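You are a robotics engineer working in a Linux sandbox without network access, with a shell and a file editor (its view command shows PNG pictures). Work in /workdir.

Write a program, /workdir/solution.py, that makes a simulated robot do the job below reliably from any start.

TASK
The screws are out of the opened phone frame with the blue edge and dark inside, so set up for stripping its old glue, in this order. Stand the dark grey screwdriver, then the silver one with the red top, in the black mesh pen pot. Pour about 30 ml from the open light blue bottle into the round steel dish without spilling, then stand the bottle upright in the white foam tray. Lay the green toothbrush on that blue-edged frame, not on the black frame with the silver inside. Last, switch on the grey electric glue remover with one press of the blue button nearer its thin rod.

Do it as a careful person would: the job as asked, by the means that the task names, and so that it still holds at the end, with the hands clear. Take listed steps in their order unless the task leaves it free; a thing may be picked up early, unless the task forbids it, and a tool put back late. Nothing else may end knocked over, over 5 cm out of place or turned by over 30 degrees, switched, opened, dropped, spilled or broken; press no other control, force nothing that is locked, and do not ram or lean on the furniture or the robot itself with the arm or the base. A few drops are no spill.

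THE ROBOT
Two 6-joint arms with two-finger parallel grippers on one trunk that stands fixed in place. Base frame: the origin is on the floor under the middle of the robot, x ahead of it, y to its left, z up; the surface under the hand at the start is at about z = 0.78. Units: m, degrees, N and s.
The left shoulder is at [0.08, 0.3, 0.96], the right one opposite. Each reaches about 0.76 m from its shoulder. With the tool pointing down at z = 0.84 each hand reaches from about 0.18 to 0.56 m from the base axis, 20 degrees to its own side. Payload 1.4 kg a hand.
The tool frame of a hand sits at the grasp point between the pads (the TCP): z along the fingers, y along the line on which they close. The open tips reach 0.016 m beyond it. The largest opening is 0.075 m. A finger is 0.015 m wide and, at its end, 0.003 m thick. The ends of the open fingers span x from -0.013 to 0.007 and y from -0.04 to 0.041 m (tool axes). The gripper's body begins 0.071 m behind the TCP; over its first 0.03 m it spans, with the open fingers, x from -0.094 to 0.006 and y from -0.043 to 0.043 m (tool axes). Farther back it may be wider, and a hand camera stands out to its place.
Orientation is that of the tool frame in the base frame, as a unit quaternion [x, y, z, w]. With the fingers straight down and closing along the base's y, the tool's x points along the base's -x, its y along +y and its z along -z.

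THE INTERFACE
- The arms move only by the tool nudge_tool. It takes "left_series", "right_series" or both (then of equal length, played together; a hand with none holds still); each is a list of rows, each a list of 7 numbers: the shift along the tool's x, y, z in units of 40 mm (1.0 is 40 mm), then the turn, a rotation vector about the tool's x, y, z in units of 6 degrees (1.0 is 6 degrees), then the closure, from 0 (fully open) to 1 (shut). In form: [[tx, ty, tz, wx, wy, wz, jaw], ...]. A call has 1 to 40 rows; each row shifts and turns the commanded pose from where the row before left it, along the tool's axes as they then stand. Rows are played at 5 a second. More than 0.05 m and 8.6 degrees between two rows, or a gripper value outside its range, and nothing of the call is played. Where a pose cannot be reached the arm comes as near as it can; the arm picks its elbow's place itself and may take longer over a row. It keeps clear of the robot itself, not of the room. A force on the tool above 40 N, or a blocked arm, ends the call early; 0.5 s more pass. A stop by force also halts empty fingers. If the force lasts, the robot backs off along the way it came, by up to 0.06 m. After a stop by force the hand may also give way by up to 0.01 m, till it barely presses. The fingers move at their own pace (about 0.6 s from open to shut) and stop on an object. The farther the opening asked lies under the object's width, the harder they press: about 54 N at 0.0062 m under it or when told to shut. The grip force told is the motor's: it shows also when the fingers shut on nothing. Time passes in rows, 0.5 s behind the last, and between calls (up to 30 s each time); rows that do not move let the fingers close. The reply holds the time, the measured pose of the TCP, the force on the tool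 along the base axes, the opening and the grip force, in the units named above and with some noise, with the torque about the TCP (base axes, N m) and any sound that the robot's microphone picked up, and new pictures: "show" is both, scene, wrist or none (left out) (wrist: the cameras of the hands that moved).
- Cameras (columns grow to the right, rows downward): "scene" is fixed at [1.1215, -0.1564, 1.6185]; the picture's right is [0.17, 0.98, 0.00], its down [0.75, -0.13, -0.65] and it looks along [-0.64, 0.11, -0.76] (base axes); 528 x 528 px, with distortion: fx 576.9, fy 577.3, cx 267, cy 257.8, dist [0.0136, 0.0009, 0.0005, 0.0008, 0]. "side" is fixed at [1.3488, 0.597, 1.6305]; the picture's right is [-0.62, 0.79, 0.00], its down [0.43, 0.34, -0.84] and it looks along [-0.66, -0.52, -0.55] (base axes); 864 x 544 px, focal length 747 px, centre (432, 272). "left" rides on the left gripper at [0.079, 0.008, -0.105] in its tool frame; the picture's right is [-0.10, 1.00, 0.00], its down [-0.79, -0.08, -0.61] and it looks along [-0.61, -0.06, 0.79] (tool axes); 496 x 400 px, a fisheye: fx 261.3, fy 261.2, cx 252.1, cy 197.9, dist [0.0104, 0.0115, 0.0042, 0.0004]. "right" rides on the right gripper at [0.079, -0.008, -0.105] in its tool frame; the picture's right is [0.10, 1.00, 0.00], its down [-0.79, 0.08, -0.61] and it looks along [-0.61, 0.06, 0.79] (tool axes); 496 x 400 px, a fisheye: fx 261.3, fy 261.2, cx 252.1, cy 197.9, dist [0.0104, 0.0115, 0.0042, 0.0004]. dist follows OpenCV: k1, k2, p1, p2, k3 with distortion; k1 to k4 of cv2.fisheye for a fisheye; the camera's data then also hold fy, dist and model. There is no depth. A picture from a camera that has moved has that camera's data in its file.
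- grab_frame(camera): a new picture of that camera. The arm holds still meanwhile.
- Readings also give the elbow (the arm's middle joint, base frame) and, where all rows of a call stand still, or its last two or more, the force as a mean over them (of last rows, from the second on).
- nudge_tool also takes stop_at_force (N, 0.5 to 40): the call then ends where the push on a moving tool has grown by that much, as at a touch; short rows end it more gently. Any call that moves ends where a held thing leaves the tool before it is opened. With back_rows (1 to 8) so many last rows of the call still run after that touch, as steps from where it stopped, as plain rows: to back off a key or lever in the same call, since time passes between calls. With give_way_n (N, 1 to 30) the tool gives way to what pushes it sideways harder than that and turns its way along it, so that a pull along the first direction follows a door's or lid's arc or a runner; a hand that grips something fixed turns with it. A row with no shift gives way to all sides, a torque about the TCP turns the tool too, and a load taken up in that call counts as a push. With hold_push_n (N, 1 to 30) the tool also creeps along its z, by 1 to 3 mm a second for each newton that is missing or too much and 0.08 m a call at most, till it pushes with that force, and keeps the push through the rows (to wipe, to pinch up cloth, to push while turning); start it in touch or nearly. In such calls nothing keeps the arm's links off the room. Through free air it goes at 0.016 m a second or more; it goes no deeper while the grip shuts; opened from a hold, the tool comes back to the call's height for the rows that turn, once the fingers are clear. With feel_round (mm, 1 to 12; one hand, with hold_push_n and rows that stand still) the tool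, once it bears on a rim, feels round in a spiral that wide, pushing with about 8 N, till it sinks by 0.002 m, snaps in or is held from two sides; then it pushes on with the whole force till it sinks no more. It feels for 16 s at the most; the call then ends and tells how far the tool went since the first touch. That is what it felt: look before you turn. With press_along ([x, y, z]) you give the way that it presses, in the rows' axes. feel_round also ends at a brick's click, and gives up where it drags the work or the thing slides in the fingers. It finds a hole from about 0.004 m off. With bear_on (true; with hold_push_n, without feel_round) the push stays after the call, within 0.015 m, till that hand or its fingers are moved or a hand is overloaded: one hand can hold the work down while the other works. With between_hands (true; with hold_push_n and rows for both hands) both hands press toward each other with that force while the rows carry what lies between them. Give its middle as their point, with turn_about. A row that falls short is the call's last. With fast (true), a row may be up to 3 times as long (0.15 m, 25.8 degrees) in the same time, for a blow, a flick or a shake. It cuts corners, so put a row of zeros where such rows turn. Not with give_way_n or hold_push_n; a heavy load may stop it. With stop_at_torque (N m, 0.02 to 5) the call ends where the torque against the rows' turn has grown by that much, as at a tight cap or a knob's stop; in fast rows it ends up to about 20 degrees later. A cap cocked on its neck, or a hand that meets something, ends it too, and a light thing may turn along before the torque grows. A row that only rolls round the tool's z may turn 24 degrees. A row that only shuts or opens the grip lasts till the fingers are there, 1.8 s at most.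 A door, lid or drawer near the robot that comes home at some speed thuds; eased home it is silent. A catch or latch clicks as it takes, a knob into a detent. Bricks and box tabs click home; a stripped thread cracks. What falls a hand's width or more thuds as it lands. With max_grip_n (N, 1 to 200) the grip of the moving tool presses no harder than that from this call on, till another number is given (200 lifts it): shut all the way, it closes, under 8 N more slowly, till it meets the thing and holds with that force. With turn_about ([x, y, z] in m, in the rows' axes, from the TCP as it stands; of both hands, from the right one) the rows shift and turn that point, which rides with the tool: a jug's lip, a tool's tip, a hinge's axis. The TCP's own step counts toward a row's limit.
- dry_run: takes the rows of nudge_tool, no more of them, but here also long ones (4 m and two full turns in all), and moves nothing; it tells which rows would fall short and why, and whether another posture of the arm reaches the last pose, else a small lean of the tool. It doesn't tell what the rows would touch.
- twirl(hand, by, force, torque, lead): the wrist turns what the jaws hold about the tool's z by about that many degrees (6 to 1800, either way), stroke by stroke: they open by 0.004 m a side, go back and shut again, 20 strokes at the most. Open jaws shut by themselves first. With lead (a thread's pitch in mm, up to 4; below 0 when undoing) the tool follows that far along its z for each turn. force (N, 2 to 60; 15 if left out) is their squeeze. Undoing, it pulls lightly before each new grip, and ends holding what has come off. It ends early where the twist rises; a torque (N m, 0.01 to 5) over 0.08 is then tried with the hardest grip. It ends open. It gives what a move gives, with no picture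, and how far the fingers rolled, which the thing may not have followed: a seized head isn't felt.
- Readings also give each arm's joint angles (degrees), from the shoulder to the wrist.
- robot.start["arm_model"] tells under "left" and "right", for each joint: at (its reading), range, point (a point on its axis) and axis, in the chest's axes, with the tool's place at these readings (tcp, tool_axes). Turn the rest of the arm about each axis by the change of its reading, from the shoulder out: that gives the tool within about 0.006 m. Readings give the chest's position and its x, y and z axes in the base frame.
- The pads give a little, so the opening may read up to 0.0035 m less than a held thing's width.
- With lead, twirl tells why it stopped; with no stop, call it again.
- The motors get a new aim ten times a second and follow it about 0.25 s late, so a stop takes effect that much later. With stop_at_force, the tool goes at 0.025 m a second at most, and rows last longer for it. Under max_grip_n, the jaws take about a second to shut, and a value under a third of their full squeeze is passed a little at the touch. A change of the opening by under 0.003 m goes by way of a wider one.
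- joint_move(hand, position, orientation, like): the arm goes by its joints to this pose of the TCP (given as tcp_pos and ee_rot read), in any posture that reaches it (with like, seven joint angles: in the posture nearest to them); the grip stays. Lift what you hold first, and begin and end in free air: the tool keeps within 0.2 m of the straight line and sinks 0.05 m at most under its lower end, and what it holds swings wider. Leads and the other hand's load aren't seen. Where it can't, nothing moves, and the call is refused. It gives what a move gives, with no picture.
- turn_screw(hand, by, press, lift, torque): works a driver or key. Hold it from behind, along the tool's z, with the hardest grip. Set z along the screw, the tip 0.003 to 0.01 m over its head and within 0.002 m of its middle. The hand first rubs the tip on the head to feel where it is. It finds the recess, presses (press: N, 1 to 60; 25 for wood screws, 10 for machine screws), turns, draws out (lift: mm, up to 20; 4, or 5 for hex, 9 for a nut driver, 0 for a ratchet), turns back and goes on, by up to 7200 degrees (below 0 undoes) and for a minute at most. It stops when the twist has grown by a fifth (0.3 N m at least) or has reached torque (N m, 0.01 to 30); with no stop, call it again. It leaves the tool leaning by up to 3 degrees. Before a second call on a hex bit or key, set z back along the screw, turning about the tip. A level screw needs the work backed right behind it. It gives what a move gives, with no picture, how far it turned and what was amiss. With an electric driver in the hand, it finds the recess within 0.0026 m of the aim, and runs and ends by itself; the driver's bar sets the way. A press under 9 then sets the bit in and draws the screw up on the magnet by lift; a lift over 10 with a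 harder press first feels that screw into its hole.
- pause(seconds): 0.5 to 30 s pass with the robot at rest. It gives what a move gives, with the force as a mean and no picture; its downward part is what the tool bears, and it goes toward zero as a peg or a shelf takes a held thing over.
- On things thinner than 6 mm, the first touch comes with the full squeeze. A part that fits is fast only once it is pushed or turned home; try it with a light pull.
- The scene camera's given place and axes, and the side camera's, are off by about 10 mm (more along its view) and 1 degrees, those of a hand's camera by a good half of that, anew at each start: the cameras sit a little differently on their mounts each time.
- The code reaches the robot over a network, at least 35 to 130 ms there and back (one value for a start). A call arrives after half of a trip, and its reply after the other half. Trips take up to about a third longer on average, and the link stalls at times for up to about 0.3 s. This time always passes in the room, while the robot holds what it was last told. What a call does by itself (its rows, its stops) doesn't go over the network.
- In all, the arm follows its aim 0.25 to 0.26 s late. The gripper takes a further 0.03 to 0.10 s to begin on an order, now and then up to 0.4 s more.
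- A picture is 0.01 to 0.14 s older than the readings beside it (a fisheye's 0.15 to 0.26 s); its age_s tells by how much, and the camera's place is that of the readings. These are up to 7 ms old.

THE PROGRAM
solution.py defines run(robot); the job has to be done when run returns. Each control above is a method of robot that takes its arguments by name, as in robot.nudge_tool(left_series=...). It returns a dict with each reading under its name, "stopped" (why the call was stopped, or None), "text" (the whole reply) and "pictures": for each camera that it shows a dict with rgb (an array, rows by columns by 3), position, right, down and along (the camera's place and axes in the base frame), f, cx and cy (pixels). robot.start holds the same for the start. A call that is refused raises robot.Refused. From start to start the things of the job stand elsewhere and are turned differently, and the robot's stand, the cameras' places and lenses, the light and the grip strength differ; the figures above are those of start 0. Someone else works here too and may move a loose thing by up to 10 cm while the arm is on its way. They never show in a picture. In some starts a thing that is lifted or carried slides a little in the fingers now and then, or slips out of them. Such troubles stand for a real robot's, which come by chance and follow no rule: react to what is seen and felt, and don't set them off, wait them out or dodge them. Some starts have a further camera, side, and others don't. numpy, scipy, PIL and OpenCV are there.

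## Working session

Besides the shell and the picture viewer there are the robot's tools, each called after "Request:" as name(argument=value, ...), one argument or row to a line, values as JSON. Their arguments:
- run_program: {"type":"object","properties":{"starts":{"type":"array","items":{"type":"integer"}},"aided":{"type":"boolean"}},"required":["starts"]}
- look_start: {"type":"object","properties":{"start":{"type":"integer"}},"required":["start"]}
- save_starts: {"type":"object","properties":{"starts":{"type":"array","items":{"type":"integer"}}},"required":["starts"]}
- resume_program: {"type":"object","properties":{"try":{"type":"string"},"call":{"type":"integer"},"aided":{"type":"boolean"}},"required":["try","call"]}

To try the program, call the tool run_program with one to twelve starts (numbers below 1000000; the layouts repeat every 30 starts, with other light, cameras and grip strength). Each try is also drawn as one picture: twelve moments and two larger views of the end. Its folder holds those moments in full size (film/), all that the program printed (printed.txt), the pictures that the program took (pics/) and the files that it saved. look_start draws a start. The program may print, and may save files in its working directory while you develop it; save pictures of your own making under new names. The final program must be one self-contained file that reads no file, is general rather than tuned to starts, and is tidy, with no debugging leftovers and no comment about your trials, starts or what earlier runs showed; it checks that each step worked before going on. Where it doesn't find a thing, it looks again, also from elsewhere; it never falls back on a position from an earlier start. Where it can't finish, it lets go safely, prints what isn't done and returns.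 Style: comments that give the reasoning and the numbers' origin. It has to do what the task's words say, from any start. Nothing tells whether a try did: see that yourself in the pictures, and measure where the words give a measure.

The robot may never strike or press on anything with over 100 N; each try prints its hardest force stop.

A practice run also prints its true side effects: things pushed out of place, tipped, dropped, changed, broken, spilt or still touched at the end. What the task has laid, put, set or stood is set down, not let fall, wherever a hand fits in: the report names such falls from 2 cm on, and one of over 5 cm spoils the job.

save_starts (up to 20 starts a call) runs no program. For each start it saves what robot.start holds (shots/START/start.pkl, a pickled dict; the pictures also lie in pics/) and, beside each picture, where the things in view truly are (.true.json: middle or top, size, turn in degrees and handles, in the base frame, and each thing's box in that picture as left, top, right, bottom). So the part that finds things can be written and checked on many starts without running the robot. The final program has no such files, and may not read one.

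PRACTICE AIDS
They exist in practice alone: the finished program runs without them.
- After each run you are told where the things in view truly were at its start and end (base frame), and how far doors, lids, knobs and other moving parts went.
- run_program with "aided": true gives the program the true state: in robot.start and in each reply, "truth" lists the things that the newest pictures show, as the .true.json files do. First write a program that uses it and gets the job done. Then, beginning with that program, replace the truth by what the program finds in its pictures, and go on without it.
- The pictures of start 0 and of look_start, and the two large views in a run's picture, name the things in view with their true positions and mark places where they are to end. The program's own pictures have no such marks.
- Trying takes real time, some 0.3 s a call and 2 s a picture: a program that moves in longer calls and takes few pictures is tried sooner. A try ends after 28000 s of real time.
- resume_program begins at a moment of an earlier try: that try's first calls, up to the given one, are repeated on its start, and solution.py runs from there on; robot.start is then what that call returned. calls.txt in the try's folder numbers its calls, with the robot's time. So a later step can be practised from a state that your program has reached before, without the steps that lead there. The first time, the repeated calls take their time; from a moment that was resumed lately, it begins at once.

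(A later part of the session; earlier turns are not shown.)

```bash
cd /workdir && for s in 46 55; do awk '/== checkpoint 2/,/== checkpoint 3/' runs/029_start$s/out.txt | cut -c1-170 | grep -v ' plan .* right'; done
```

```text
== checkpoint 2 call 36 rss 417
  40   49  295 locate pen pot 0.9241 (473.2 65.6 780.0 |0) <v001 left> <v002 left>
   [truth] grey precision screwdriver [0.395, 0.214, 0.787] -> [0.427, 0.202, 0.787] 107.0 146 call 41
   [truth] grey precision screwdriver [0.427, 0.202, 0.787] -> [0.449, 0.193, 0.787] 87.0 77 call 42
  44   53  321 locate dark grey screwdriver 0.8979 (458.3 193.5 786.8 |87) <v003 left> <v004 left>
  46   55  328 moved? dark grey screwdriver 0.8780 (458.2 193.0 786.8 |87)
  50   58  343 locate dark grey screwdriver 0.8851 (457.8 192.6 786.8 |87) <v005 left> <v006 left>
  51   63  354 plan dark grey screwdriver left 0.1455 [ 0.345 -0.023  0.     0.738  0.283  3.142  0.028  0.   ]
  53   67  368 plan dark grey screwdriver left 1.1449 [11.435 -0.256  0.646 -1.451  0.2    3.142  0.016  0.   ]
  56   68  378 near pen pot 0.2321 0.6887 0.0061
  57   68  381 hover dark grey screwdriver 0.9351 (459.4 195.3 786.8 |87) 0.0032 <v007 left>
  61   68  385 down dark grey screwdriver 0.0009 (459.6 200.0 798.0 |-93)
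  63   68  389 shut dark grey screwdriver 0.0125 <v008 left>
   [held] 64 err [-4.  1. -1.] tilt 78 2.0 w 0.0125
   [held] 65 err [-4.  1. -1.] tilt 78 2.0 w 0.0125
  65   68  395 hold dark grey screwdriver 0.0125 <v009 left> (2.6 -0.0 13.0 |-180)
  67   69  397 swing 4.0000 0.5341 0.0000 <v010 left> <v011 scene> <v012 side>
  67   69  398 way dark grey screwdriver left 0.8365 [0.082]
   [held] 69 err [-2. -1.  0.] tilt 76 1.9 w 0.0125
  69   69  404 hold dark grey screwdriver 0.0125 <v013 left> (2.6 -0.0 13.0 |-180)
  71   69  407 swing 4.0000 0.5276 0.0000 <v014 left> <v015 scene> <v016 side>
   [held] 75 err [-3. -0.  0.] tilt 77 2.3 w 0.0125
  75   69  415 put dark grey screwdriver 0.0014 0.0125 <v017 left>
  82   72  431 locate dark grey screwdriver 0.9194 (427.8 340.0 786.8 |67) <v018 left> <v019 left>
  83   74  436 plan dark grey screwdriver left 1.1457 [ 0.476 -0.251  0.88  -1.388  0.2   -3.142  0.017  0.   ]
  86   74  446 near pen pot 0.2571 0.7021 0.0068
  87   74  448 hover dark grey screwdriver 0.9382 (428.1 340.8 786.8 |67) 0.0009 <v020 left>
  93   75  454 down dark grey screwdriver 0.0006 (405.4 286.2 797.5 |67)
  95   75  459 shut dark grey screwdriver 0.0173 <v021 left>
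   [held] 96 err [4. 0. 0.] tilt 77 2.2 w 0.0173
   [held] 97 err [4. 0. 0.] tilt 77 2.2 w 0.0173
  97   75  464 hold dark grey screwdriver 0.0173 <v022 left> (54.1 0.0 23.3 |0)
  99   75  466 swing -2.0000 0.6413 0.0000 <v023 left> <v024 scene> <v025 side>
  99   76  467 way dark grey screwdriver left 1.1560 [-1.049  0.2    3.132  0.017  0.   ]
   [held] 100 err [ 63. -24.  67.] tilt 162 37.2 w 0.0
   [call 100] stopped in row 13 (left hand): the held thing left the tool; the commanded pose is now the measured one {'heard': 'thud'}
 101   76  473 SETBACK the left arm did not finish its move (stopped in row 13 (left hand): the held thing left the tool; the commanded pose is now the measured one)
 106   79  494 locate pen pot 0.9071 (472.4 67.2 780.0 |0) <v026 left> <v027 left>
 110   83  516 locate dark grey screwdriver 0.8853 (456.1 262.6 786.8 |86) <v028 left> <v029 left>
 112   86  524 moved? dark grey screwdriver 0.7954 (454.6 261.1 786.8 |87)
 116   88  538 locate dark grey screwdriver 0.8665 (456.3 261.2 786.8 |85) <v030 left> <v031 left>
 117   90  544 plan dark grey screwdriver left 0.6452 [ 0.695  0.212  0.618 -1.077  0.33  -3.142  0.022  0.   ]
 120   93  556 near pen pot 0.2360 0.7024 0.0058
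 121   93  559 hover dark grey screwdriver 0.9063 (455.0 258.1 786.8 |86) 0.0035 <v032 left>
 125   93  562 down dark grey screwdriver 0.0008 (451.2 204.4 798.1 |85)
 127   93  566 shut dark grey screwdriver 0.0173 <v033 left>
   [held] 128 err [ 2. -2. -2.] tilt 164 1.8 w 0.0173
   [held] 129 err [ 3. -2. -1.] tilt 164 1.8 w 0.0173
 129   93  571 hold dark grey screwdriver 0.0173 <v034 left> (57.9 0.0 -1.4 |-0)
 131   93  573 swing 4.0000 0.5725 0.0000 <v035 left> <v036 scene> <v037 side>
 131   94  575 way dark grey screwdriver left 0.7211 [-1.145  0.322 -3.142  0.022  0.   ]
   [held] 132 err [ 4. -1. -0.] tilt 109 71.1 w 0.0173
   [held] 135 err [ 4. -1.  0.] tilt 108 71.8 w 0.0173
 135   94  592 hold dark grey screwdriver 0.0173 <v038 left> (57.9 0.0 -1.4 |-0)
 137   95  595 swing 2.0000 0.5457 0.0000 <v039 left> <v040 scene> <v041 side>
 139   95  598 there? pen pot 0.6983 0.0057 <v042 left> <v043 scene> <v044 side>
   [held] 140 err [ 3. -4.  1.] tilt 108 71.6 w 0.0173
   [held] 142 err [ 2. -3.  1.] tilt 108 71.4 w 0.0173
 142   95  605 put dark grey screwdriver 0.0007 0.0173 <v045 left>
 144   95  608 there? pen pot 0.7069 0.0032 <v046 left> <v047 scene> <v048 side>
   [held] 145 err [ 8. -4. 14.] tilt 113 71.5 w 0.0291
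 150   97  625 in pot dark grey screwdriver 0.7653 [-0.667  0.34   0.02 ] (472.9 65.7 780.0 |0) <v049 left>
 152   98  633 in pot dark grey screwdriver 0.8704 [-1.213  0.605  0.029] (473.1 67.5 780.0 |0) <v050 left>
== checkpoint 3 call 152 rss 417
== checkpoint 2 call 36 rss 414
  40   48  317 locate pen pot 0.8872 (480.2 72.3 780.0 |0) <v001 left> <v002 left>
  44   50  332 locate dark grey screwdriver 0.8977 (394.2 215.6 786.8 |125) <v003 left> <v004 left>
  45   55  344 plan dark grey screwdriver left 0.4121 [ 0.203  0.336  0.981 -1.265  0.4    3.14   0.026  0.   ]
  48   55  357 near pen pot 0.2205 0.6780 0.0169
  49   55  360 hover dark grey screwdriver 0.9283 (396.1 211.6 786.8 |125) 0.0045 <v005 left>
  57   55  371 down dark grey screwdriver 0.0014 (424.3 170.1 797.4 |125)
  59   55  376 shut dark grey screwdriver 0.0173 <v006 left>
   [held] 60 err [ 8.  0. -2.] tilt 1 1.2 w 0.0173
   [held] 61 err [ 8.  0. -3.] tilt 1 1.2 w 0.0171
  61   55  381 hold dark grey screwdriver 0.0171 <v007 left> (55.3 0.0 -7.9 |-0)
  63   56  384 swing 0.0000 0.5793 0.0000 <v008 left> <v009 scene> <v010 side>
  63   58  386 way dark grey screwdriver left 0.4395 [0.227 0.4   3.142 0.026 0.   ]
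   [held] 64 err [ 38. -60. 139.] tilt 92 21.9 w 0.0
   [call 64] stopped in row 12 (left hand): the held thing left the tool; the commanded pose is now the measured one {'heard': 'thud'}
  65   58  396 SETBACK the left arm did not finish its move (stopped in row 12 (left hand): the held thing left the tool; the commanded pose is now the measured one)
  70   61  418 locate pen pot 0.8661 (480.2 73.0 780.0 |0) <v011 left> <v012 left>
  74   66  438 locate dark grey screwdriver 0.8928 (525.1 123.9 786.8 |132) <v013 left> <v014 left>
  76   68  446 moved? dark grey screwdriver 0.8576 (525.1 123.8 786.8 |132)
  80   72  461 locate dark grey screwdriver 0.8387 (525.6 123.7 786.8 |132) <v015 left> <v016 left>
  81   74  470 plan dark grey screwdriver left -0.4232 [0.46  0.278 0.928 0.881 0.3   2.79  0.009 0.   ]
  83   76  477 plan dark grey screwdriver left 1.1087 [ 1.389 -0.154  0.705 -0.063  0.2    3.142  0.017  0.   ]
  86   77  485 near pen pot 0.1820 0.6894 0.0115
  87   77  488 hover dark grey screwdriver 0.8676 (528.1 119.4 786.8 |133) 0.0053 <v017 left>
   [truth] pen pot [0.48, 0.07, 0.829] -> [0.479, 0.065, 0.829] -92.0 0 call 89
   [truth] pen pot [0.479, 0.065, 0.829] -> [0.477, 0.06, 0.829] -93.0 0 call 92
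  94   77  497 down dark grey screwdriver 0.0061 (521.1 129.1 802.3 |132)
  94   77  497 SETBACK something is in the way of the fingers at the dark grey screwdriver
   [truth] pen pot [0.477, 0.06, 0.829] -> [0.474, 0.052, 0.829] -95.0 0 call 95
 101   80  522 locate pen pot 0.8892 (473.9 54.3 780.0 |0) <v018 left> <v019 left>
 105   83  540 locate dark grey screwdriver 0.8374 (525.8 124.1 786.8 |132) <v020 left> <v021 left>
 106   86  550 plan dark grey screwdriver left 0.0547 [ 0.555  0.278  0.652 -0.464  0.315 -2.894  0.013  0.   ]
 108   88  557 plan dark grey screwdriver left 1.0007 [ 2.377 -0.027  0.818 -0.57   0.208  3.142  0.017  0.   ]
 111   89  566 near pen pot 0.1923 0.6806 0.0111
 112   89  569 hover dark grey screwdriver 0.8674 (528.4 119.4 786.8 |133) 0.0056 <v022 left>
 121   89  578 down dark grey screwdriver 0.0007 (518.1 131.0 797.8 |132)
 123   89  582 shut dark grey screwdriver 0.0122 <v023 left>
   [held] 124 err [ 8. -0. -4.] tilt 92 1.0 w 0.0122
   [held] 125 err [ 8. -0. -4.] tilt 92 1.0 w 0.0122
 125   89  587 hold dark grey screwdriver 0.0122 <v024 left> (-2.7 -0.0 14.7 |-0)
 127   89  590 swing 0.0000 0.5193 0.0000 <v025 left> <v026 scene> <v027 side>
 127   90  590 way dark grey screwdriver left 1.6964 [0.791]
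   [held] 128 err [ 6.  3. -3.] tilt 92 1.0 w 0.0122
 130   90  600 near pen pot 0.1948 0.6866 0.0006
   [held] 132 err [ 5.  3. -3.] tilt 92 1.9 w 0.0122
 132   90  605 hold dark grey screwdriver 0.0122 <v028 left> (-2.7 -0.0 14.7 |-0)
 134   91  607 swing 0.0000 0.5024 0.0000 <v029 left> <v030 scene> <v031 side>
   [held] 137 err [ 5.  2. -4.] tilt 92 2.1 w 0.0122
 137   91  614 put dark grey screwdriver 0.0015 0.0122 <v032 left>
 145   94  638 locate dark grey screwdriver 0.8404 (430.4 181.4 786.8 |-157) <v033 left> <v034 left>
 146   95  644 plan dark grey screwdriver left 0.9977 [ 0.072 -0.026  0.705 -0.16   0.208 -3.142  0.017  0.   ]
 149   96  653 near pen pot 0.2204 0.6951 0.0004
 150   96  656 hover dark grey screwdriver 0.9160 (430.4 180.1 786.8 |-158) 0.0017 <v035 left>
 158   96  666 down dark grey screwdriver 0.0004 (484.0 202.5 797.4 |-157)
 160   96  670 shut dark grey screwdriver 0.0173 <v036 left>
   [held] 161 err [9. 3. 1.] tilt 92 1.1 w 0.0173
   [held] 162 err [9. 3. 1.] tilt 92 1.0 w 0.0173
 162   96  676 hold dark grey screwdriver 0.0173 <v037 left> (55.8 -0.0 10.9 |-0)
 164   96  678 swing -4.0000 0.4977 0.0000 <v038 left> <v039 scene> <v040 side>
 164   97  679 way dark grey screwdriver left 0.9979 [-0.131  0.221 -3.142  0.018  0.   ]
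   [held] 165 err [ 8.  2. -4.] tilt 90 77.2 w 0.0173
   [held] 167 err [ 9.  3. -3.] tilt 90 77.0 w 0.0173
 167   97  692 hold dark grey screwdriver 0.0173 <v041 left> (55.8 -0.0 10.9 |-0)
 169   98  695 swing 2.0000 0.6059 0.0000 <v042 left> <v043 scene> <v044 side>
 171   98  698 there? pen pot 0.6860 0.0012 <v045 left> <v046 scene> <v047 side>
   [held] 175 err [ 8.  4. -3.] tilt 90 77.2 w 0.0173
 175   98  709 put dark grey screwdriver 0.0006 0.0173 <v048 left>
 177   98  712 there? pen pot 0.7192 0.0102 <v049 left> <v050 scene> <v051 side>
   [held] 178 err [10.  3. 10.] tilt 88 77.7 w 0.0293
 182  100  726 in pot dark grey screwdriver 0.8943 [-0.07   0.473  0.022] (474.4 53.7 780.0 |0) <v052 left>
== checkpoint 3 call 182 rss 416
```

```bash
cd /workdir && awk '/== checkpoint 4/,/== checkpoint 5/' runs/029_start53/out.txt | cut -c1-170 | grep -v ' plan .* left' | head -70
```

```text
== checkpoint 4 call 123 rss 412
 128   84  599 locate steel dish 0.9059 (625.3 -72.9 780.0 |0) <v045 right> <v046 right>
 132   87  621 locate white foam tray 0.9937 (707.2 -223.7 780.0 |90) <v047 right> <v048 right>
 136   91  640 locate light blue bottle 0.8891 (581.6 -343.0 780.0 |0) <v049 right> <v050 right>
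 137   94  648 plan light blue bottle right 0.5612 [ 0.475 -0.77   0.986  0.076 -1.136  1.467  0.091  0.085  0.013 -1.116]
 139   94  656 hover light blue bottle 0.8233 (579.5 -345.9 780.0 |0) 0.0036 <v051 right>
 148   94  666 down light blue bottle 0.0011 (580.2 -347.1 852.1 |136)
 150   94  671 shut light blue bottle 0.0360 <v052 right>
   [held] 151 err [ 2.  2. -1.] tilt 1 2.0 w 0.036
   [held] 152 err [ 2.  2. -1.] tilt 1 2.0 w 0.036
 152   94  677 hold light blue bottle 0.0360 <v053 right> (59.2 0.0 37.5 |120)
 152   95  677 slide 0.6178 (-3.0 0.0 -3.5 |0) 0.5144
   [held] 154 err [0. 0. 2.] tilt 56 55.3 w 0.036
   [held] 158 err [ 1. -0.  2.] tilt 57 56.3 w 0.036
 158   95  691 hold light blue bottle 0.0360 <v054 right> (56.5 0.0 33.4 |119)
 158   95  691 slide 0.6319 (-0.4 0.0 -0.0 |0) 1.6855
 158   95  692 there? steel dish 0.8790 0.0029 <v055 right>
 158   95  692 gauge 0 0.0000 1.0000 (625.3 -72.9 780.0 |0) <v056 right>
 158   96  693 way light blue bottle right 0.7918 [2.204 0.221 0.438 0.068]
   [held] 161 err [3. 2. 1.] tilt 49 49.7 w 0.036
 161   97  712 hold light blue bottle 0.0360 <v057 right> (56.5 0.0 33.4 |119)
 161   97  712 slide 0.5781 (1.3 0.0 -0.7 |0) 0.9507
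 163   97  716 there? steel dish 0.9500 0.0018 <v058 right> <v059 scene> <v060 side>
   [held] 170 err [3. 1. 1.] tilt 82 82.7 w 0.036
 170   97  751 tipped 83.0000 83.9841 82.7196 [ 0.004 -0.011  0.089] <v061 right>
   [held] 172 err [ 2. -1.  2.] tilt 55 54.0 w 0.036
   [truth] steel screw dish [0.64, -0.07, 0.792] -> [0.639, -0.06, 0.792] -98.0 0 call 172
   [held] 174 err [ 1. -1.  1.] tilt 57 56.0 w 0.036
 174   97  782 hold light blue bottle 0.0360 <v062 right> (56.5 0.0 33.4 |119)
 174   98  782 slide 0.6290 (0.2 0.0 -0.2 |0) 1.1077
 174   98  782 there? steel dish 0.8632 0.0063 <v063 right>
 174   98  782 gauge 0 0.0000 0.9982 (625.3 -72.9 780.0 |0) <v064 right>
   [held] 176 err [3. 3. 1.] tilt 49 49.7 w 0.036
   [held] 178 err [3. 2. 1.] tilt 49 49.9 w 0.036
 178   98  802 hold light blue bottle 0.0360 <v065 right> (56.5 0.0 33.4 |119)
 178   98  802 slide 0.5850 (1.5 0.0 -0.7 |0) 1.1218
 180   98  806 there? steel dish 0.9186 0.0097 <v066 right> <v067 scene> <v068 side>
   [held] 182 err [3. 3. 1.] tilt 52 52.4 w 0.036
   [held] 183 err [ 1. -3. -0.] tilt 51 50.6 w 0.036
   [held] 185 err [ 3. -3. -0.] tilt 51 50.6 w 0.036
 185  101  843 locate steel dish 0.9113 (627.6 -63.9 780.0 |0) <v069 right> <v070 right>
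   [held] 186 err [1. 4. 1.] tilt 49 49.8 w 0.036
   [held] 187 err [1. 3. 1.] tilt 49 49.6 w 0.036
 187  101  867 hold light blue bottle 0.0360 <v071 right> (56.5 0.0 33.4 |119)
 187  102  867 slide 0.5952 (1.4 0.0 -1.1 |0) 1.5504
 189  102  870 there? steel dish 0.9143 0.0026 <v072 right> <v073 scene> <v074 side>
   [held] 192 err [4. 2. 1.] tilt 82 83.5 w 0.036
   [held] 196 err [4. 2. 1.] tilt 85 86.1 w 0.036
 196  102  930 tipped 86.2196 87.1220 86.0684 [ 0.004 -0.01   0.077] <v075 right>
   [held] 197 err [1. 4. 2.] tilt 49 49.8 w 0.036
   [held] 198 err [ 1. -0.  2.] tilt 55 53.9 w 0.036
   [truth] steel screw dish [0.639, -0.06, 0.792] -> [0.637, -0.047, 0.792] -108.0 0 call 198
   [held] 199 err [ 1. -0.  1.] tilt 55 53.9 w 0.036
 199  102 1004 hold light blue bottle 0.0360 <v076 right> (56.5 0.0 33.4 |119)
 199  103 1004 slide 0.5602 (-0.5 0.0 -0.1 |0) 0.2212
 199  103 1004 there? steel dish 0.9338 0.0117 <v077 right>
   [held] 200 err [ 5. -1.  1.] tilt 53 52.7 w 0.036
   [held] 201 err [ 5. -1.  0.] tilt 53 52.7 w 0.036
 203  105 1040 SETBACK the right arm did not finish its move (held back)
   [held] 204 err [2. 1. 2.] tilt 49 50.2 w 0.036
   [held] 205 err [ 5. -2.  4.] tilt 21 22.6 w 0.036
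 207  105 1060 way light blue bottle right 1.3932 [5939.696]
   [held] 208 err [ 3. -2.  3.] tilt 1 1.0 w 0.036
   [held] 209 err [ 2. -2.  3.] tilt 1 1.0 w 0.036
 209  105 1072 hold light blue bottle 0.0360 <v078 right> (56.5 0.0 33.4 |119)
 209  106 1072 slide 0.6499 (0.4 0.0 -0.7 |0) -0.7185
   [held] 215 err [ 1. -2.  4.] tilt 3 1.4 w 0.036
 215  106 1085 put light blue bottle 0.0047 0.0360 <v079 right>
   [held] 217 err [2. 0. 6.] tilt 0 1.4 w 0.0598
 224  109 1118 locate steel dish 0.8774 (622.6 -49.9 780.0 |0) <v080 right> <v081 right>
```

```bash
cd /workdir && ls && wc -l src/*.py && cat build.sh && cat src/h_hands.py
```

```text
__pycache__
ana.py
ana2.py
boxfit.py
build.sh
crop.py
dishcrop.py
ed.py
geo.py
grip.py
gt.pkl
kin.py
mem.txt
mock.py
o0.txt
o1.txt
off.py
p.out
pics
probe.npz
rp.py
runs
sfm.py
sheet.py
shots
solution.py
src
src_028
src_old
start0
t_all.py
t_bcol.py
t_bot.py
t_bv.py
t_cal.py
t_chk.py
t_chk2.py
t_close.py
t_col.py
t_dbg.py
t_det.py
t_dish.py
t_disp.py
t_entry.py
t_false.py
t_gauge.py
t_gt.py
t_hand.py
t_held.py
t_hm.py
t_hm2.py
t_hov.py
t_hov2.py
t_kin.py
t_lev.py
t_lev2.py
t_lev3.py
t_mem.py
t_ortho.py
t_ov.py
t_peek.py
t_plan.py
t_pot2.py
t_potcrop.py
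t_pourlog.py
t_probe.py
t_probe2.py
t_prof.py
t_rect.py
t_seq.py
t_sl2.py
t_sl3.py
t_sl4.py
t_slide.py
t_sum.py
t_sur.py
t_sw.py
t_sw2.py
t_sw3.py
t_sw4.py
t_sw5.py
t_tie.py
t_tip.py
t_tone.py
t_top.py
t_tr.py
t_tr2.py
t_tr3.py
t_tr4.py
t_turn.py
t_why.py
tab.py
tab2.py
view
   207 src/a_geometry.py
   355 src/b_survey.py
   352 src/c_motion.py
   270 src/d_sight.py
   129 src/e_gauge.py
   137 src/f_cell.py
   162 src/g_ways.py
   328 src/h_hands.py
   260 src/i_job.py
    26 src/z_cal.py
    81 src/z_dev.py
     1 src/z_full.py
    14 src/z_p15.py
     7 src/z_res.py
  2329 total
#!/bin/bash
cd /workdir
if [ -n "$1" ]; then cat src/[a-y]_*.py src/z_dev.py src/$1.py > solution.py; else cat src/[a-y]_*.py | grep -v '#D$' > solution.py; fi
python3 -m py_compile solution.py


# ---------------------------------------------------------------------------
# Finding, taking and putting down
# ---------------------------------------------------------------------------

class Handler(Cell):
    SURE, FAIR = 0.8, 0.7                  # things score 0.85 and more in close pictures, look-alikes under 0.8
    EXTENT = (0.05, -0.9), (0.9, 0.7)      # the part of the bench that the arms can reach
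    ROOMY = 0.33                           # a plan with this merit leaves the fingers some 6 mm

    def __init__(self, robot):
        super().__init__(robot)
        self.places = {}   # model -> its pose, as last seen
        self.potted = {}   # screwdriver -> its pose from the pot's foot
        self.random = np.random.default_rng(0)

    # -- finding

    def remember(self, model, frame):
        self.places[model] = frame
        if model.tube:
            self.room.note_tube(model.name, frame[:2, 3], *model.tube)
        else:   # it is seen to lie in the open, so the low tents beside it are those over its flat neighbours
            self.room.flatten(apply(frame, model.shape[:, :3]).mean(0), 0.12, 0.075)
        for driver, inside in self.potted.items():
            self.room.shapes[driver.name] = carried(pose(position=self.places[POT][:3, 3]) @ inside, driver.shape)

    def take_stock(self):
        views = self.survey.views
        tops = {level: TopView(views, level, *self.EXTENT) for level in {model.level for model in THINGS}}
        for model in THINGS:
            for _, frame in model.find(views, tops[model.level])[:1]:
                self.remember(model, frame)

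    def guesses(self, model):
        """Where to look for a thing: where it was last, then what new and ever wider looks suggest."""
        if model in self.places:
            yield self.places[model]
        for wider in (0, 3):
            views = []
            for arm in self.arms.values():
                if wider and not arm.thing:
                    views += self.look_round(arm, wider)
                self.park(arm)
            views += self.watch()
            for score, frame in model.find(views, TopView(views, model.level, *self.EXTENT))[:2]:
                note("guess", model, score, frame)  #D
                if score > 0.45:
                    yield frame

    def nearby(self, model, guess, views, reach=0.16):
        """The best score and pose at the guess, or else within `reach` of it."""
        fits = [model.refit(guess, views, 0.003)]
        if fits[0][0] < self.SURE:
            top = TopView(views, model.level, guess[:2, 3] - reach - 0.04, guess[:2, 3] + reach + 0.04)
            fits += [fit for fit in model.find(views, top) if apart(fit[1], guess) < reach]
        return max(fits, key=lambda fit: fit[0])

    def inspect(self, model, guess):
        """A thing's score and pose in two new close pictures of the guess, and those pictures."""
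        middle, views = apply(guess, model.shape[:, :3]).mean(0), []
        if model.tube:
            self.room.tubes["guess"] = guess[:2, 3], *model.tube
        for slant in model.slants:
            views.append(self.peek(middle, slant, far=0.25 if model in (POT, BOTTLE) else 0.19, avoid=views))
        self.room.tubes.pop("guess", None)
        score, frame = self.nearby(model, guess, views)
        note("locate", model, score, frame, views)  #D
        # A find off to the side does not count: half of it may be out of sight.
        return score * (apart(frame, guess) < 0.02), frame, views

    def locate(self, model):
        """Where a thing is now, and the close pictures that show it."""
        def inspections():
            for guess in self.guesses(model):
                for _ in range(3):
                    score, frame, views = self.inspect(model, guess)
                    yield score, frame, views
                    # It may have been moved, perhaps between the two pictures.
                    score, guess = self.nearby(model, guess, views[-1:] + self.watch())
                    note("moved?", model, score, guess)  #D
                    if score < 0.6:
                        break
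                    self.remember(model, guess)

        best = 0, None
        for score, frame, views in inspections():
            if score > self.SURE:
                break
            best = max(best, (score, frame), key=lambda fit: fit[0])
        else:   # in poor light a fair likeness has to do, if there is no better one on the whole bench
            score, frame, views = self.inspect(model, best[1]) if best[0] > self.FAIR else (0, None, None)
        if score < self.FAIR:
            raise Setback(f"the {model.name} is not to be found")
        self.remember(model, frame)
        return frame, views

    def still_there(self, model, views):
        score, frame = model.refit(self.places[model], views, 0.003)
        note("there?", model, score, drift(frame, self.places[model]), views)  #D
        return score > 0.57 and drift(frame, self.places[model]) < 0.009

    def check_neighbours(self, arm, *others):
        """Before a hand goes down: make sure that no tall thing, but for the `others`, has been moved into its way."""
        here = arm.tool
        for model in {POT, BOTTLE}.intersection(self.places).difference(others):
            before = self.places[model]
            if apart(here @ shift(z=-0.08), before) < 0.32:
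                score, frame = self.nearby(model, before, self.watch(), 0.115)   # things are moved by 10 cm at most
                note("near", model, apart(here @ shift(z=-0.08), before), score, apart(frame, before))  #D
                if score > 0.62 and apart(frame, before) > 0.02:
                    if apart(self.locate(model)[0], before) > 0.01:
                        raise Setback(f"the {model.name} has been moved")
                    self.park(arm.other)
                    arm.travel(here)

    def free_places(self, model):
        """Resting poses on the bare bench, with 25 mm of room all round."""
        top = TopView(self.watch(), 0.0, *self.EXTENT)
        parts, _ = ndimage.label(top.shows(BARE) == 0)
        bare = (parts == 0) | (np.bincount(parts.ravel())[parts] < 12)   # specks of dirt do not count
        room = ndimage.distance_transform_edt(bare, sampling=top.CELL).astype(np.float32)
        cells = top.grid[::12, ::12][room[::12, ::12] > 0.025]
        cell, yaw = combinations(np.arange(len(cells)), np.arange(16) * np.pi / 8)
        places = model.lying(*cells[cell, :2].T, yaw)
        if len(places):
            places = places[(top.sample(room, apply(places, model.shape[:, :3])) - model.shape[:, 3]).min(1) > 0.02]
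        return self.random.permutation(places)

    # -- planning

    def best_of(self, merit, bounds):
        """The random search can get stuck, so it starts anew while the plan is tight."""
        results = [optimise(merit, bounds, self.random)]
        while len(results) < 4 and -5 < max(value for value, _ in results) < 0.55:
            results.append(optimise(merit, bounds, self.random))
        return max(results, key=lambda result: result[0])

    def plan_grasp(self, model, grasp, frames, ways, opening):
        """How to take a thing so that these ways go best too: the merit, the arm and its pose.

        The thing may lie at any one of `frames`; the one that is best is returned last.
        """
        options, count = [], 1 + len(grasp.bounds)
        bounds = [(0, len(frames) - 0.01), *grasp.bounds] + [bound for _, more in ways for bound in more]
        for arm in self.arms.values():
            def merit(numbers):
                frame = frames[numbers[0].astype(int)]
                tool = grasp.tools(frame, *numbers[1:count])
                return fetching_merit(arm, model, frame, tool, opening, ways, numbers[count:])
            value, numbers = self.best_of(merit, bounds)
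            note("plan", model, arm.side, value, numbers)  #D
            frame = frames[int(numbers[0])]
            options.append((value, arm, grasp.tools(frame, *numbers[1:count]), frame))
        return max(options, key=lambda option: option[0])

    def plan_way(self, arm, way, usual):
        """Good numbers for a way, with the thing as it lies in the hand; the `usual` ones while they do."""
        def merit(numbers):
            return carrying_merit(arm, arm.thing, arm.hold, [way], numbers)

        if usual is not None and merit(usual[:, None])[0] > self.ROOMY:
            return usual
        value, numbers = self.best_of(merit, way[1])
        note("way", arm.thing, arm.side, value, numbers)  #D
        if value < 0.05:
            raise Setback(f"the {arm.thing.name} cannot get there as it is held")
        return numbers

    def turning_plan(self, model, frame, ways, opening):
        """How to lay a screwdriver on a free place from which it gets into the pot more easily."""
        places = self.free_places(model)
        if not len(places):
            return 0, None, None, None
        grasps = [(arm, TURNING_GRASPS[model].tools(frame, tilt, flip))
                  for arm in self.arms.values() for tilt in (-0.3, 0, 0.3, 0.55) for flip in (0, 1)]
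        merits = np.array([fetching_merit(arm, model, frame, np.tile(tool, (len(places), 1, 1)), opening,
                                          [onto_bench(places)], [np.arange(len(places))]) for arm, tool in grasps])
        easy = merits.max(0) >= min(0.7, merits.max() - 0.1)
        second, _, _, place = self.plan_grasp(model, GRASPS[model], places[easy], ways, GRASPS[model].width + 0.018)
        merits = merits[:, drift(places, place).argmin()]
        return min(merits.max(), second), *grasps[merits.argmax()], place

    # -- taking

    def fetch(self, model, ways, may_turn=False):
        """Find a thing and take it in a way that suits what is to follow; returns the arm."""
        frame, views = self.locate(model)
        for arm in self.arms.values():
            self.park(arm)
        grasp = GRASPS[model]
        merit, arm, tool, _ = self.plan_grasp(model, grasp, frame[None], ways, grasp.fingers(frame, views)[0])
        if may_turn and merit < self.ROOMY:
            turning = TURNING_GRASPS[model]
            better, turner, first, place = self.turning_plan(model, frame, ways, turning.fingers(frame, views)[0])
            if better > merit + 0.1:
                self.take(turner, first, model, turning, views)
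                self.remember(model, self.deliver(turner, lambda _: onto_bench(place[None])))
                return self.fetch(model, ways)
        if merit < 0.1:
            raise Setback(f"no hand can take the {model.name} to its place")
        self.take(arm, tool, model, grasp, views)
        return arm

    def take(self, arm, tool, model, grasp, views):
        """Grasp a thing that has just been located in these views, and lift it."""
        frame = self.places[model]
        opening, aside = grasp.fingers(frame, views)
        hold = inverse(tool) @ frame
        self.park(arm.other)
        arm.opening = max(opening, 0.05)
        arm.travel(tool @ shift(z=-0.06))
        self.check_neighbours(arm, model)
        view = arm.look()
        score, seen = model.refit(frame, [view], 0.004)
        note("hover", model, score, seen, drift(seen, frame), view)  #D
        if score < 0.6 or drift(seen, frame) > 0.015:
            raise Setback(f"the {model.name} is no longer where it was")
        # This picture is taken in nearly the posture of the grasp, so it has the last word sideways.
        # Along its line of sight it can be a centimetre off, and the two earlier ones stand.
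        across = tool[:3, 1] * ((seen @ inverse(hold) - tool)[:3, 3] @ tool[:3, 1])
        frame = pose(position=across) @ frame
        tool = pose(position=across + aside * frame[:3, 1]) @ tool
        arm.opening = opening
        arm.line(tool @ shift(z=-0.025))
        arm.settle(tool @ shift(z=-0.02), 0.002)
        miss = arm.settle(tool)
        note("down", model, miss, arm.tool)  #D
        if miss > 0.005:
            raise Setback(f"something is in the way of the fingers at the {model.name}")
        arm.grip(0.0)
        note("shut", model, arm.width, arm.look())  #D
        if not grasp.width - 0.0055 < arm.width < grasp.width + 0.004:   # the pads give by up to 3.5 mm
            raise Setback(f"the fingers did not close on the {model.name}")
        # The pads centre the thing and square it, so only its place between them is in question.
        actual = inverse(arm.tool) @ frame
        swing = turn("y", rotvec(actual @ inverse(hold))[1])
        arm.carry(model, pose((swing @ hold)[:3, :3], actual[:3, 3] * [1, 0, 1]))
        self.room.tubes.pop(model.name, None)
        arm.line(shift(z=0.075 if model is BOTTLE else 0.04) @ arm.tool, GENTLE)
        self.check_hold(arm, arm.look())

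    def check_hold(self, arm, view):
        """Make sure that the thing is still in the hand; returns whether it lies there as before."""
        model = arm.thing
        note("hold", model, arm.width, view, arm.hold)  #D
        if arm.width < 0.003:
            raise Setback(f"the {model.name} has slipped out of the fingers")
        if model is TOOTHBRUSH:   # it is held in the middle, so its weight cannot swing it
            return True
        slide = bottle_slide(view, arm.hold) if model is BOTTLE else driver_slide(model, [view, *self.overview()], arm.hold)
        if alike(slide, np.eye(4), 0.004, 0.07):   # three times the fits' scatter
            return True
        arm.carry(model, slide @ arm.hold)
        return False

    # -- putting down

    def approach(self, arm, way_to, target, numbers=None):
        """Bring the held thing to where its way to the target begins; returns that way and its numbers.

        On the way there the target may be moved or the thing may slide, so both are looked at again.
        """
        confirmed = target is None
        for _ in range(5):
            way = way_to(self.places.get(target))
            self.park(arm.other)
            numbers = self.plan_way(arm, way, numbers)
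            entry = way[0](*numbers)[0] @ inverse(arm.hold)
            arm.travel(entry)
            self.check_neighbours(arm, arm.thing, target)
            arm.settle(entry, 0.003)
            view = arm.look()
            if not self.check_hold(arm, view):
                continue
            if confirmed or self.still_there(target, [view, *self.watch()]):
                return way[0], numbers
            before = self.places[target]
            confirmed = drift(self.locate(target)[0], before) < 0.005   # then the arm only hid it
        raise Setback(f"the {arm.thing.name} cannot be lined up with its place")

    def deliver(self, arm, way_to, target=None):
        """Put the held thing down and withdraw; returns the pose in which it was let go."""
        model = arm.thing
        frames, numbers = self.approach(arm, way_to, target)
        run = frames(*numbers) @ inverse(arm.hold)
        arm.line(blend(run[-1], run[0], 0.008 / apart(run[-1], run[0])), GENTLE)
        miss = arm.settle(run[-1], 0.0015)
        view = arm.look()  #D
        note("put", model, miss, arm.width, view)  #D
        if target: self.still_there(target, [view, *self.watch()])  #D
        # Some way may be missing because it has slid and touched down early. The bare bench holds no other surprise.
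        if miss > 0.018 and target:
            raise Setback(f"the {model.name} met something on its way down")
        if miss > 0.004:
            arm.line(arm.tool, GENTLE)   # takes the push off, so that the opening hand does not drop
        arm.grip(release_width(model))
        arm.carry(None)
        for tool in withdrawal(model, run):
            arm.line(tool, GENTLE)
        return frames(*numbers)[-1]

    def recover(self):
        """After a setback: put down whatever is held, on a free place, and take both hands away."""
        for arm in self.arms.values():
            model = arm.thing
            if model and arm.width < 0.003:
                # It has slipped out, and is somewhere below the hand. It gets a wide berth till it is found.
                frame = arm.tool @ arm.hold
                self.places[model] = model.lying(*frame[:2, 3], heading(frame))
                if model.tube:
                    self.room.tubes[model.name] = frame[:2, 3], model.tube[0] + 0.03, model.tube[1], 1.0
                arm.carry(None)
            elif not model and arm.width < FULL_OPEN - 0.01:
                arm.grip(arm.width + 0.01)
            if arm.tool[2, 3] < BENCH + 0.13:
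                try:
                    arm.line(shift(z=0.04 if arm.thing else 0.01) @ arm.tool @ shift(z=0 if arm.thing else -0.04), GENTLE)
                except Setback:
                    pass   # the way to the rest pose is planned from wherever the hand is
            self.park(arm)
        for arm in self.arms.values():
            model = arm.thing
            if model:
                way = onto_bench(np.array([self.places[model], *self.free_places(model)]))
                self.remember(model, self.deliver(arm, lambda _: way))
                self.park(arm)
```

```bash
cd /workdir && cat src/i_job.py
```

```text
# ---------------------------------------------------------------------------
# The job
# ---------------------------------------------------------------------------

class Job(Handler):
    WANTED = 30.0   # ml
    # Near the horizontal, one more degree tips out a wedge of the bottle's inside: 34 mm wide
    # and from 20 to 124 mm behind the lip, which makes 4.6 ml. At other tilts it is less.
    FLOW = 4.6
    FIRST_TILT = 83.0   # degrees; a half-full bottle is about to run, and one three quarters full has given under 20 ml

    def __init__(self, robot):
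        super().__init__(robot)
        self.released = {}   # model -> the pose in which it was let go at its place
        self.gauge, self.poured = None, 0.0   # ml in the dish
        self.clicked, self.first_display = False, None
        self.upset = False   # whether the last thing tried has gone wrong

    def settle_in(self, model, target, way_to, seen, may_turn=False):
        """Bring a thing to its place, unless it is there already, and see that it is."""
        if model in self.released and seen():
            return
        arm = next((arm for arm in self.arms.values() if arm.thing is model), None)
        arm = arm or self.fetch(model, [way_to(self.locate(target)[0])], may_turn)
        self.released[model] = self.deliver(arm, way_to, target)
        if model.tube:
            self.remember(model, self.released[model])
        if not seen():
            raise Setback(f"the {model.name} is not to be seen at the {target.name}")

    # -- the screwdrivers

    def in_pot(self, model):
        """Whether a screwdriver's cap shows at the pot's rim, as it does when the tip is on the floor."""
        views = []
        for slant in (0.0, 0.4, 0.4):
            views.append(self.peek(self.places[POT][:3, 3] + 0.08 * UP, slant, avoid=views))
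            _, pot = self.nearby(POT, self.places[POT], views[-1:])

            def frames(direction, lean, back):
                return standing(pot, model, direction, lean, 0 * lean, back, 0 * lean)
            score, numbers = optimise(lambda numbers: POTTED[model].score(frames(*numbers), views[-1:]),
                                      [(-np.pi, np.pi), (0.2, 0.72), (0.02, 0.037)], self.random)
            note("in pot", model, score, numbers, pot, views[-1])  #D
            if score > 0.77:   # a cap that is merely out of sight scores up to 0.76
                self.potted[model] = pose(position=-pot[:3, 3]) @ frames(*numbers)
                self.remember(POT, self.places[POT])
                break
        return model in self.potted

    def stand_driver(self, model):
        self.settle_in(model, POT, lambda pot: into_pot(pot, model), lambda: self.in_pot(model), may_turn=True)

    # -- the bottle

    def measure(self, arm):
        """The millilitres in the dish, seen past the bottle from always the same place."""
        for _ in range(3):
            dish = self.places[DISH]
            lookout = self.gauge and pose(position=dish[:3, 3]) @ self.gauge.lookout
            if not (self.gauge and self.gauge.camera == arm.side and arm.slack(arm.chain.backward(lookout)) > 0.03
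                    and arm.gap(arm.chain.backward(lookout)) > -0.02):
                # Refraction shifts the floor's picture the more, the lower the camera looks in.
                self.gauge, lookout = None, self.viewpoint([arm], dish[:3, 3] + 0.01 * UP, 0.92, 0.08, far=0.17)[1]
            arm.travel(lookout)
            arm.settle(lookout, 0.002)
            view = arm.look()
            self.check_hold(arm, view)
            if self.still_there(DISH, [view]):
                self.gauge = self.gauge or Gauge(view, dish, self.poured)
                amount, match = self.gauge.read(view, dish)
                note("gauge", 0, amount, match, dish, view)  #D
                return amount
            self.locate(DISH)
        raise Setback("the inside of the dish cannot be seen")

    def tip(self, arm, frames, numbers, aim):
        """Tilt the bottle to `aim` degrees till the flow ends, and back; returns the hand's steepest pose."""
        def sweep(start, end, pace):
            tilts = np.linspace(start, end, 2 + int(abs(end - start) / 4))[1:]
            arm.drive(arm.chain.backward(frames(*numbers, tilts) @ inverse(arm.hold)), pace)

        # The soft joints are up to 2 degrees off their command, so the last bit is crept up on.
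        command = aim - 3
        try:
            sweep(ENTRY_TILT, 70, GENTLE)
            sweep(70, command, CREEP)
            while tilt_of(arm.tool @ arm.hold) < aim - 0.25 and command < aim + 4:
                step = np.clip(0.8 * (aim - tilt_of(arm.tool @ arm.hold)), 0.3, 1.5)
                sweep(command, command + step, CREEP)
                command += step
            arm.send([arm.aim] * 25)   # the flow dies away within 5 s
            note("tipped", aim, command, tilt_of(arm.tool @ arm.hold), apply(arm.tool @ arm.hold, BOTTLE_LIP[None] * UP)[0] - self.places[DISH][:3, 3], arm.look())  #D
            return arm.tool
        finally:
            sweep(tilt_of(arm.tool @ arm.hold), ENTRY_TILT, GENTLE)

    def pour(self):
        """Tilt the bottle a little farther each time, and measure what is in the dish in between."""
        ways = [over_dish(self.locate(DISH)[0]), into_tray(self.locate(TRAY)[0])]
        arm = self.fetch(BOTTLE, ways)
        numbers, steepest, amounts = None, None, []
        for turns in range(20):
            self.poured = self.measure(arm)
            amounts.append(self.poured)
            missing = self.WANTED - self.poured
            if missing < (2.5 if turns < 9 else 5):
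                print(f"The dish holds about {self.poured:.0f} ml.")
                return
            if inverse(arm.hold)[2, 3] > 0.088:   # the shoulder begins 90 mm above the foot
                raise Setback("the bottle has slid down in the fingers, and has to be taken anew")
            frames, numbers = self.approach(arm, over_dish, DISH, numbers)
            # The steps count from the hand's last tilt, as a slide can only have made the bottle's less.
            # So no step gives more than is missing; after one that gave nothing, 3 ml more are risked.
            # The first 8 ml hardly show, hence the limit.
            dry = turns and amounts[-1] < amounts[-2] + 1.5
            step = min((missing + 3 * dry) / self.FLOW, 3.5)
            aim = tilt_of(steepest @ arm.hold) + step if turns else self.FIRST_TILT
            # A bottle that holds enough has begun to run by 100 degrees, and is empty at 112.
            if aim > (112 if self.poured > 5 else 100):
                break
            steepest = self.tip(arm, frames, numbers, aim)
            if turns and self.poured > 5:   # a reckoning, which stands only if the dish has to be gauged from a new place
                self.poured += self.FLOW * step
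        raise Setback(f"the bottle gives no more than {self.poured:.0f} ml")

    def rests(self, model, target, look, reach):
        """Whether a thing is seen with that look, no farther than `reach` from the target's middle."""
        views = []
        for slant in (*look.slants[::-1], 0.4):
            guess = self.released[model]
            views.append(self.peek(apply(guess, model.shape[:, :3]).mean(0), slant, avoid=views))
            score, frame = self.nearby(look, look.lying(*guess[:2, 3], heading(guess)), views[-2:])
            _, place = self.nearby(target, self.places[target], views[-2:])
            offset = (inverse(place) @ frame)[:2, 3]
            note("rests", model, score, frame, _, place, offset, views[-1])  #D
            if score > self.FAIR and (abs(offset) < reach).all():
                return True
        return False

    def stand_bottle(self):
        # The tray's floor is 170 by 80 mm and the bottle 37 mm wide.
        self.settle_in(BOTTLE, TRAY, into_tray, lambda: self.rests(BOTTLE, TRAY, STOOD_BOTTLE, (0.065, 0.024)))

    # -- the toothbrush and the glue remover

    def lay_toothbrush(self):
        # The frame is 150 by 72 mm.
        self.settle_in(TOOTHBRUSH, FRAME, onto_frame, lambda: self.rests(TOOTHBRUSH, FRAME, LAID_BRUSH, (0.04, 0.025)))

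    def shows_off(self):
        """Find the glue remover and tell whether the display between its buttons still reads as at first."""
        frame, views = self.locate(REMOVER)
        cells = plan_grid(np.arange(-0.033, -0.009, 0.00025), np.arange(-0.006, 0.006, 0.00025), 0.0265)
        display = views[0].sample(views[0].smooth[..., 1].copy(), apply(frame, cells))
        if self.first_display is None:
            self.first_display = display[12:-12, 10:-10].copy()
        match = cv2.matchTemplate(display, self.first_display, cv2.TM_CCOEFF_NORMED).max()
        note("display", match)  #D
        return match > 0.76   # the same letters match by over 0.85, and the running speed by under 0.65

    def press(self, frame):
        """Press the power button with the shut fingertips until it clicks."""
        def tools(spin, pitch, roll):
            slanted = turn("z", spin) @ turn("y", pitch) @ turn("x", roll) @ DOWN
            # The lowest part of the fingertips (10 by 6 mm) is to meet the button's middle, 28 mm up.
            low = np.clip(-10 * slanted[..., 2, :2], -1, 1) * [0.005, 0.003]
            return pose(position=frame[:3, 3] + 0.028 * UP) @ slanted @ shift(-0.001 - low[..., 0], -low[..., 1], -TIP)

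        options = []
        for arm in self.arms.values():
            self.park(arm)
        for arm in self.arms.values():
            def merit(numbers):
                run = shift(z=np.array([0.05, -0.003])) @ tools(*numbers)[:, None]
                return arm.merit([(run, 0.0, NOTHING, ())]) - 0.5 * np.hypot(*numbers[1:])
            value, numbers = self.best_of(merit, [(-np.pi, np.pi), (-0.5, 0.5), (-0.3, 0.3)])
            note("plan", arm.side, value, numbers)  #D
            options.append((value, arm, tools(*numbers)))
        value, arm, tool = max(options, key=lambda option: option[0])
        if value < 0:
            raise Setback("no hand can reach the power button")
        arm.opening = 0.05
        arm.travel(shift(z=0.05) @ tool)
        self.check_neighbours(arm)
        view = arm.look()
        score, seen = REMOVER.refit(frame, [view])
        note("hover", REMOVER, score, seen, drift(seen, frame), view)  #D
        if score < 0.6 or drift(seen, frame) > 0.008:
            raise Setback("the glue remover is no longer where it was")
        tool = pose(position=(seen - frame)[:3, 3] / 2) @ tool
        arm.grip(0.0)
        arm.line(shift(z=0.02) @ tool, GENTLE)
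        arm.settle(shift(z=0.012) @ tool, 0.002)
        arm.settle(shift(z=0.006) @ tool)
        # Down in small steps, never back, so that there is one press only. The soft joints
        # give about 1 mm for each newton, so even the last step presses with under 15 N.
        start = arm.aim
        for depth in np.arange(0.002, 0.025, 0.002):
            arm.send([shift(z=-depth) @ start])
            note("press", depth, (arm.tool - tool)[:3, 3], arm.reply[arm.side + "_ft_force"])  #D
            if "click" in arm.reply.get("heard", ""):
                self.clicked = True
                break
        arm.line(shift(z=0.05) @ tool, GENTLE)

    def switch_on(self):
        """One press only: a second one would switch it off again."""
        off = self.shows_off()
        if off and not self.clicked:
            self.press(self.places[REMOVER])
            off = self.shows_off()
        if off:
            raise Setback("its display has not changed")

    # -- the whole

    def attempt(self, task, step):
        """Try a step up to five times. After a setback it begins again, from what is then seen."""
        for _ in range(5):
            try:
                if self.upset:
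                    self.recover()
                self.upset = False
                step(self)
                return True
            except (Setback, self.robot.Refused) as trouble:
                print(f"Could not {task}: {trouble}.")
                note("SETBACK", trouble)  #D
                self.upset = True
        return False

    def work(self, steps):
        """Do the steps in their order. None needs the one before it, but all need the preparations."""
        done = []
        for task, step in steps:
            check(self, str(STEPS.index((task, step))))  #D
            if self.attempt(task, step):
                done.append(task)
            elif not self.places:
                break
        self.attempt("take the hands away", Job.recover)
        for task, _ in steps:
            print("Done:" if task in done else "Not done:", task)


STEPS = [("get to know the bench", Job.get_bearings),
         ("find the things", Job.take_stock),
         ("stand the dark grey screwdriver in the pen pot", lambda job: job.stand_driver(GREY_DRIVER)),
         ("stand the silver screwdriver in the pen pot", lambda job: job.stand_driver(SILVER_DRIVER)),
         ("pour 30 ml into the steel dish", Job.pour),
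         ("stand the bottle in the foam tray", Job.stand_bottle),
         ("lay the toothbrush on the blue-edged frame", Job.lay_toothbrush),
         ("switch on the glue remover", Job.switch_on)]


def run(robot):
    Job(robot).work(STEPS)
```

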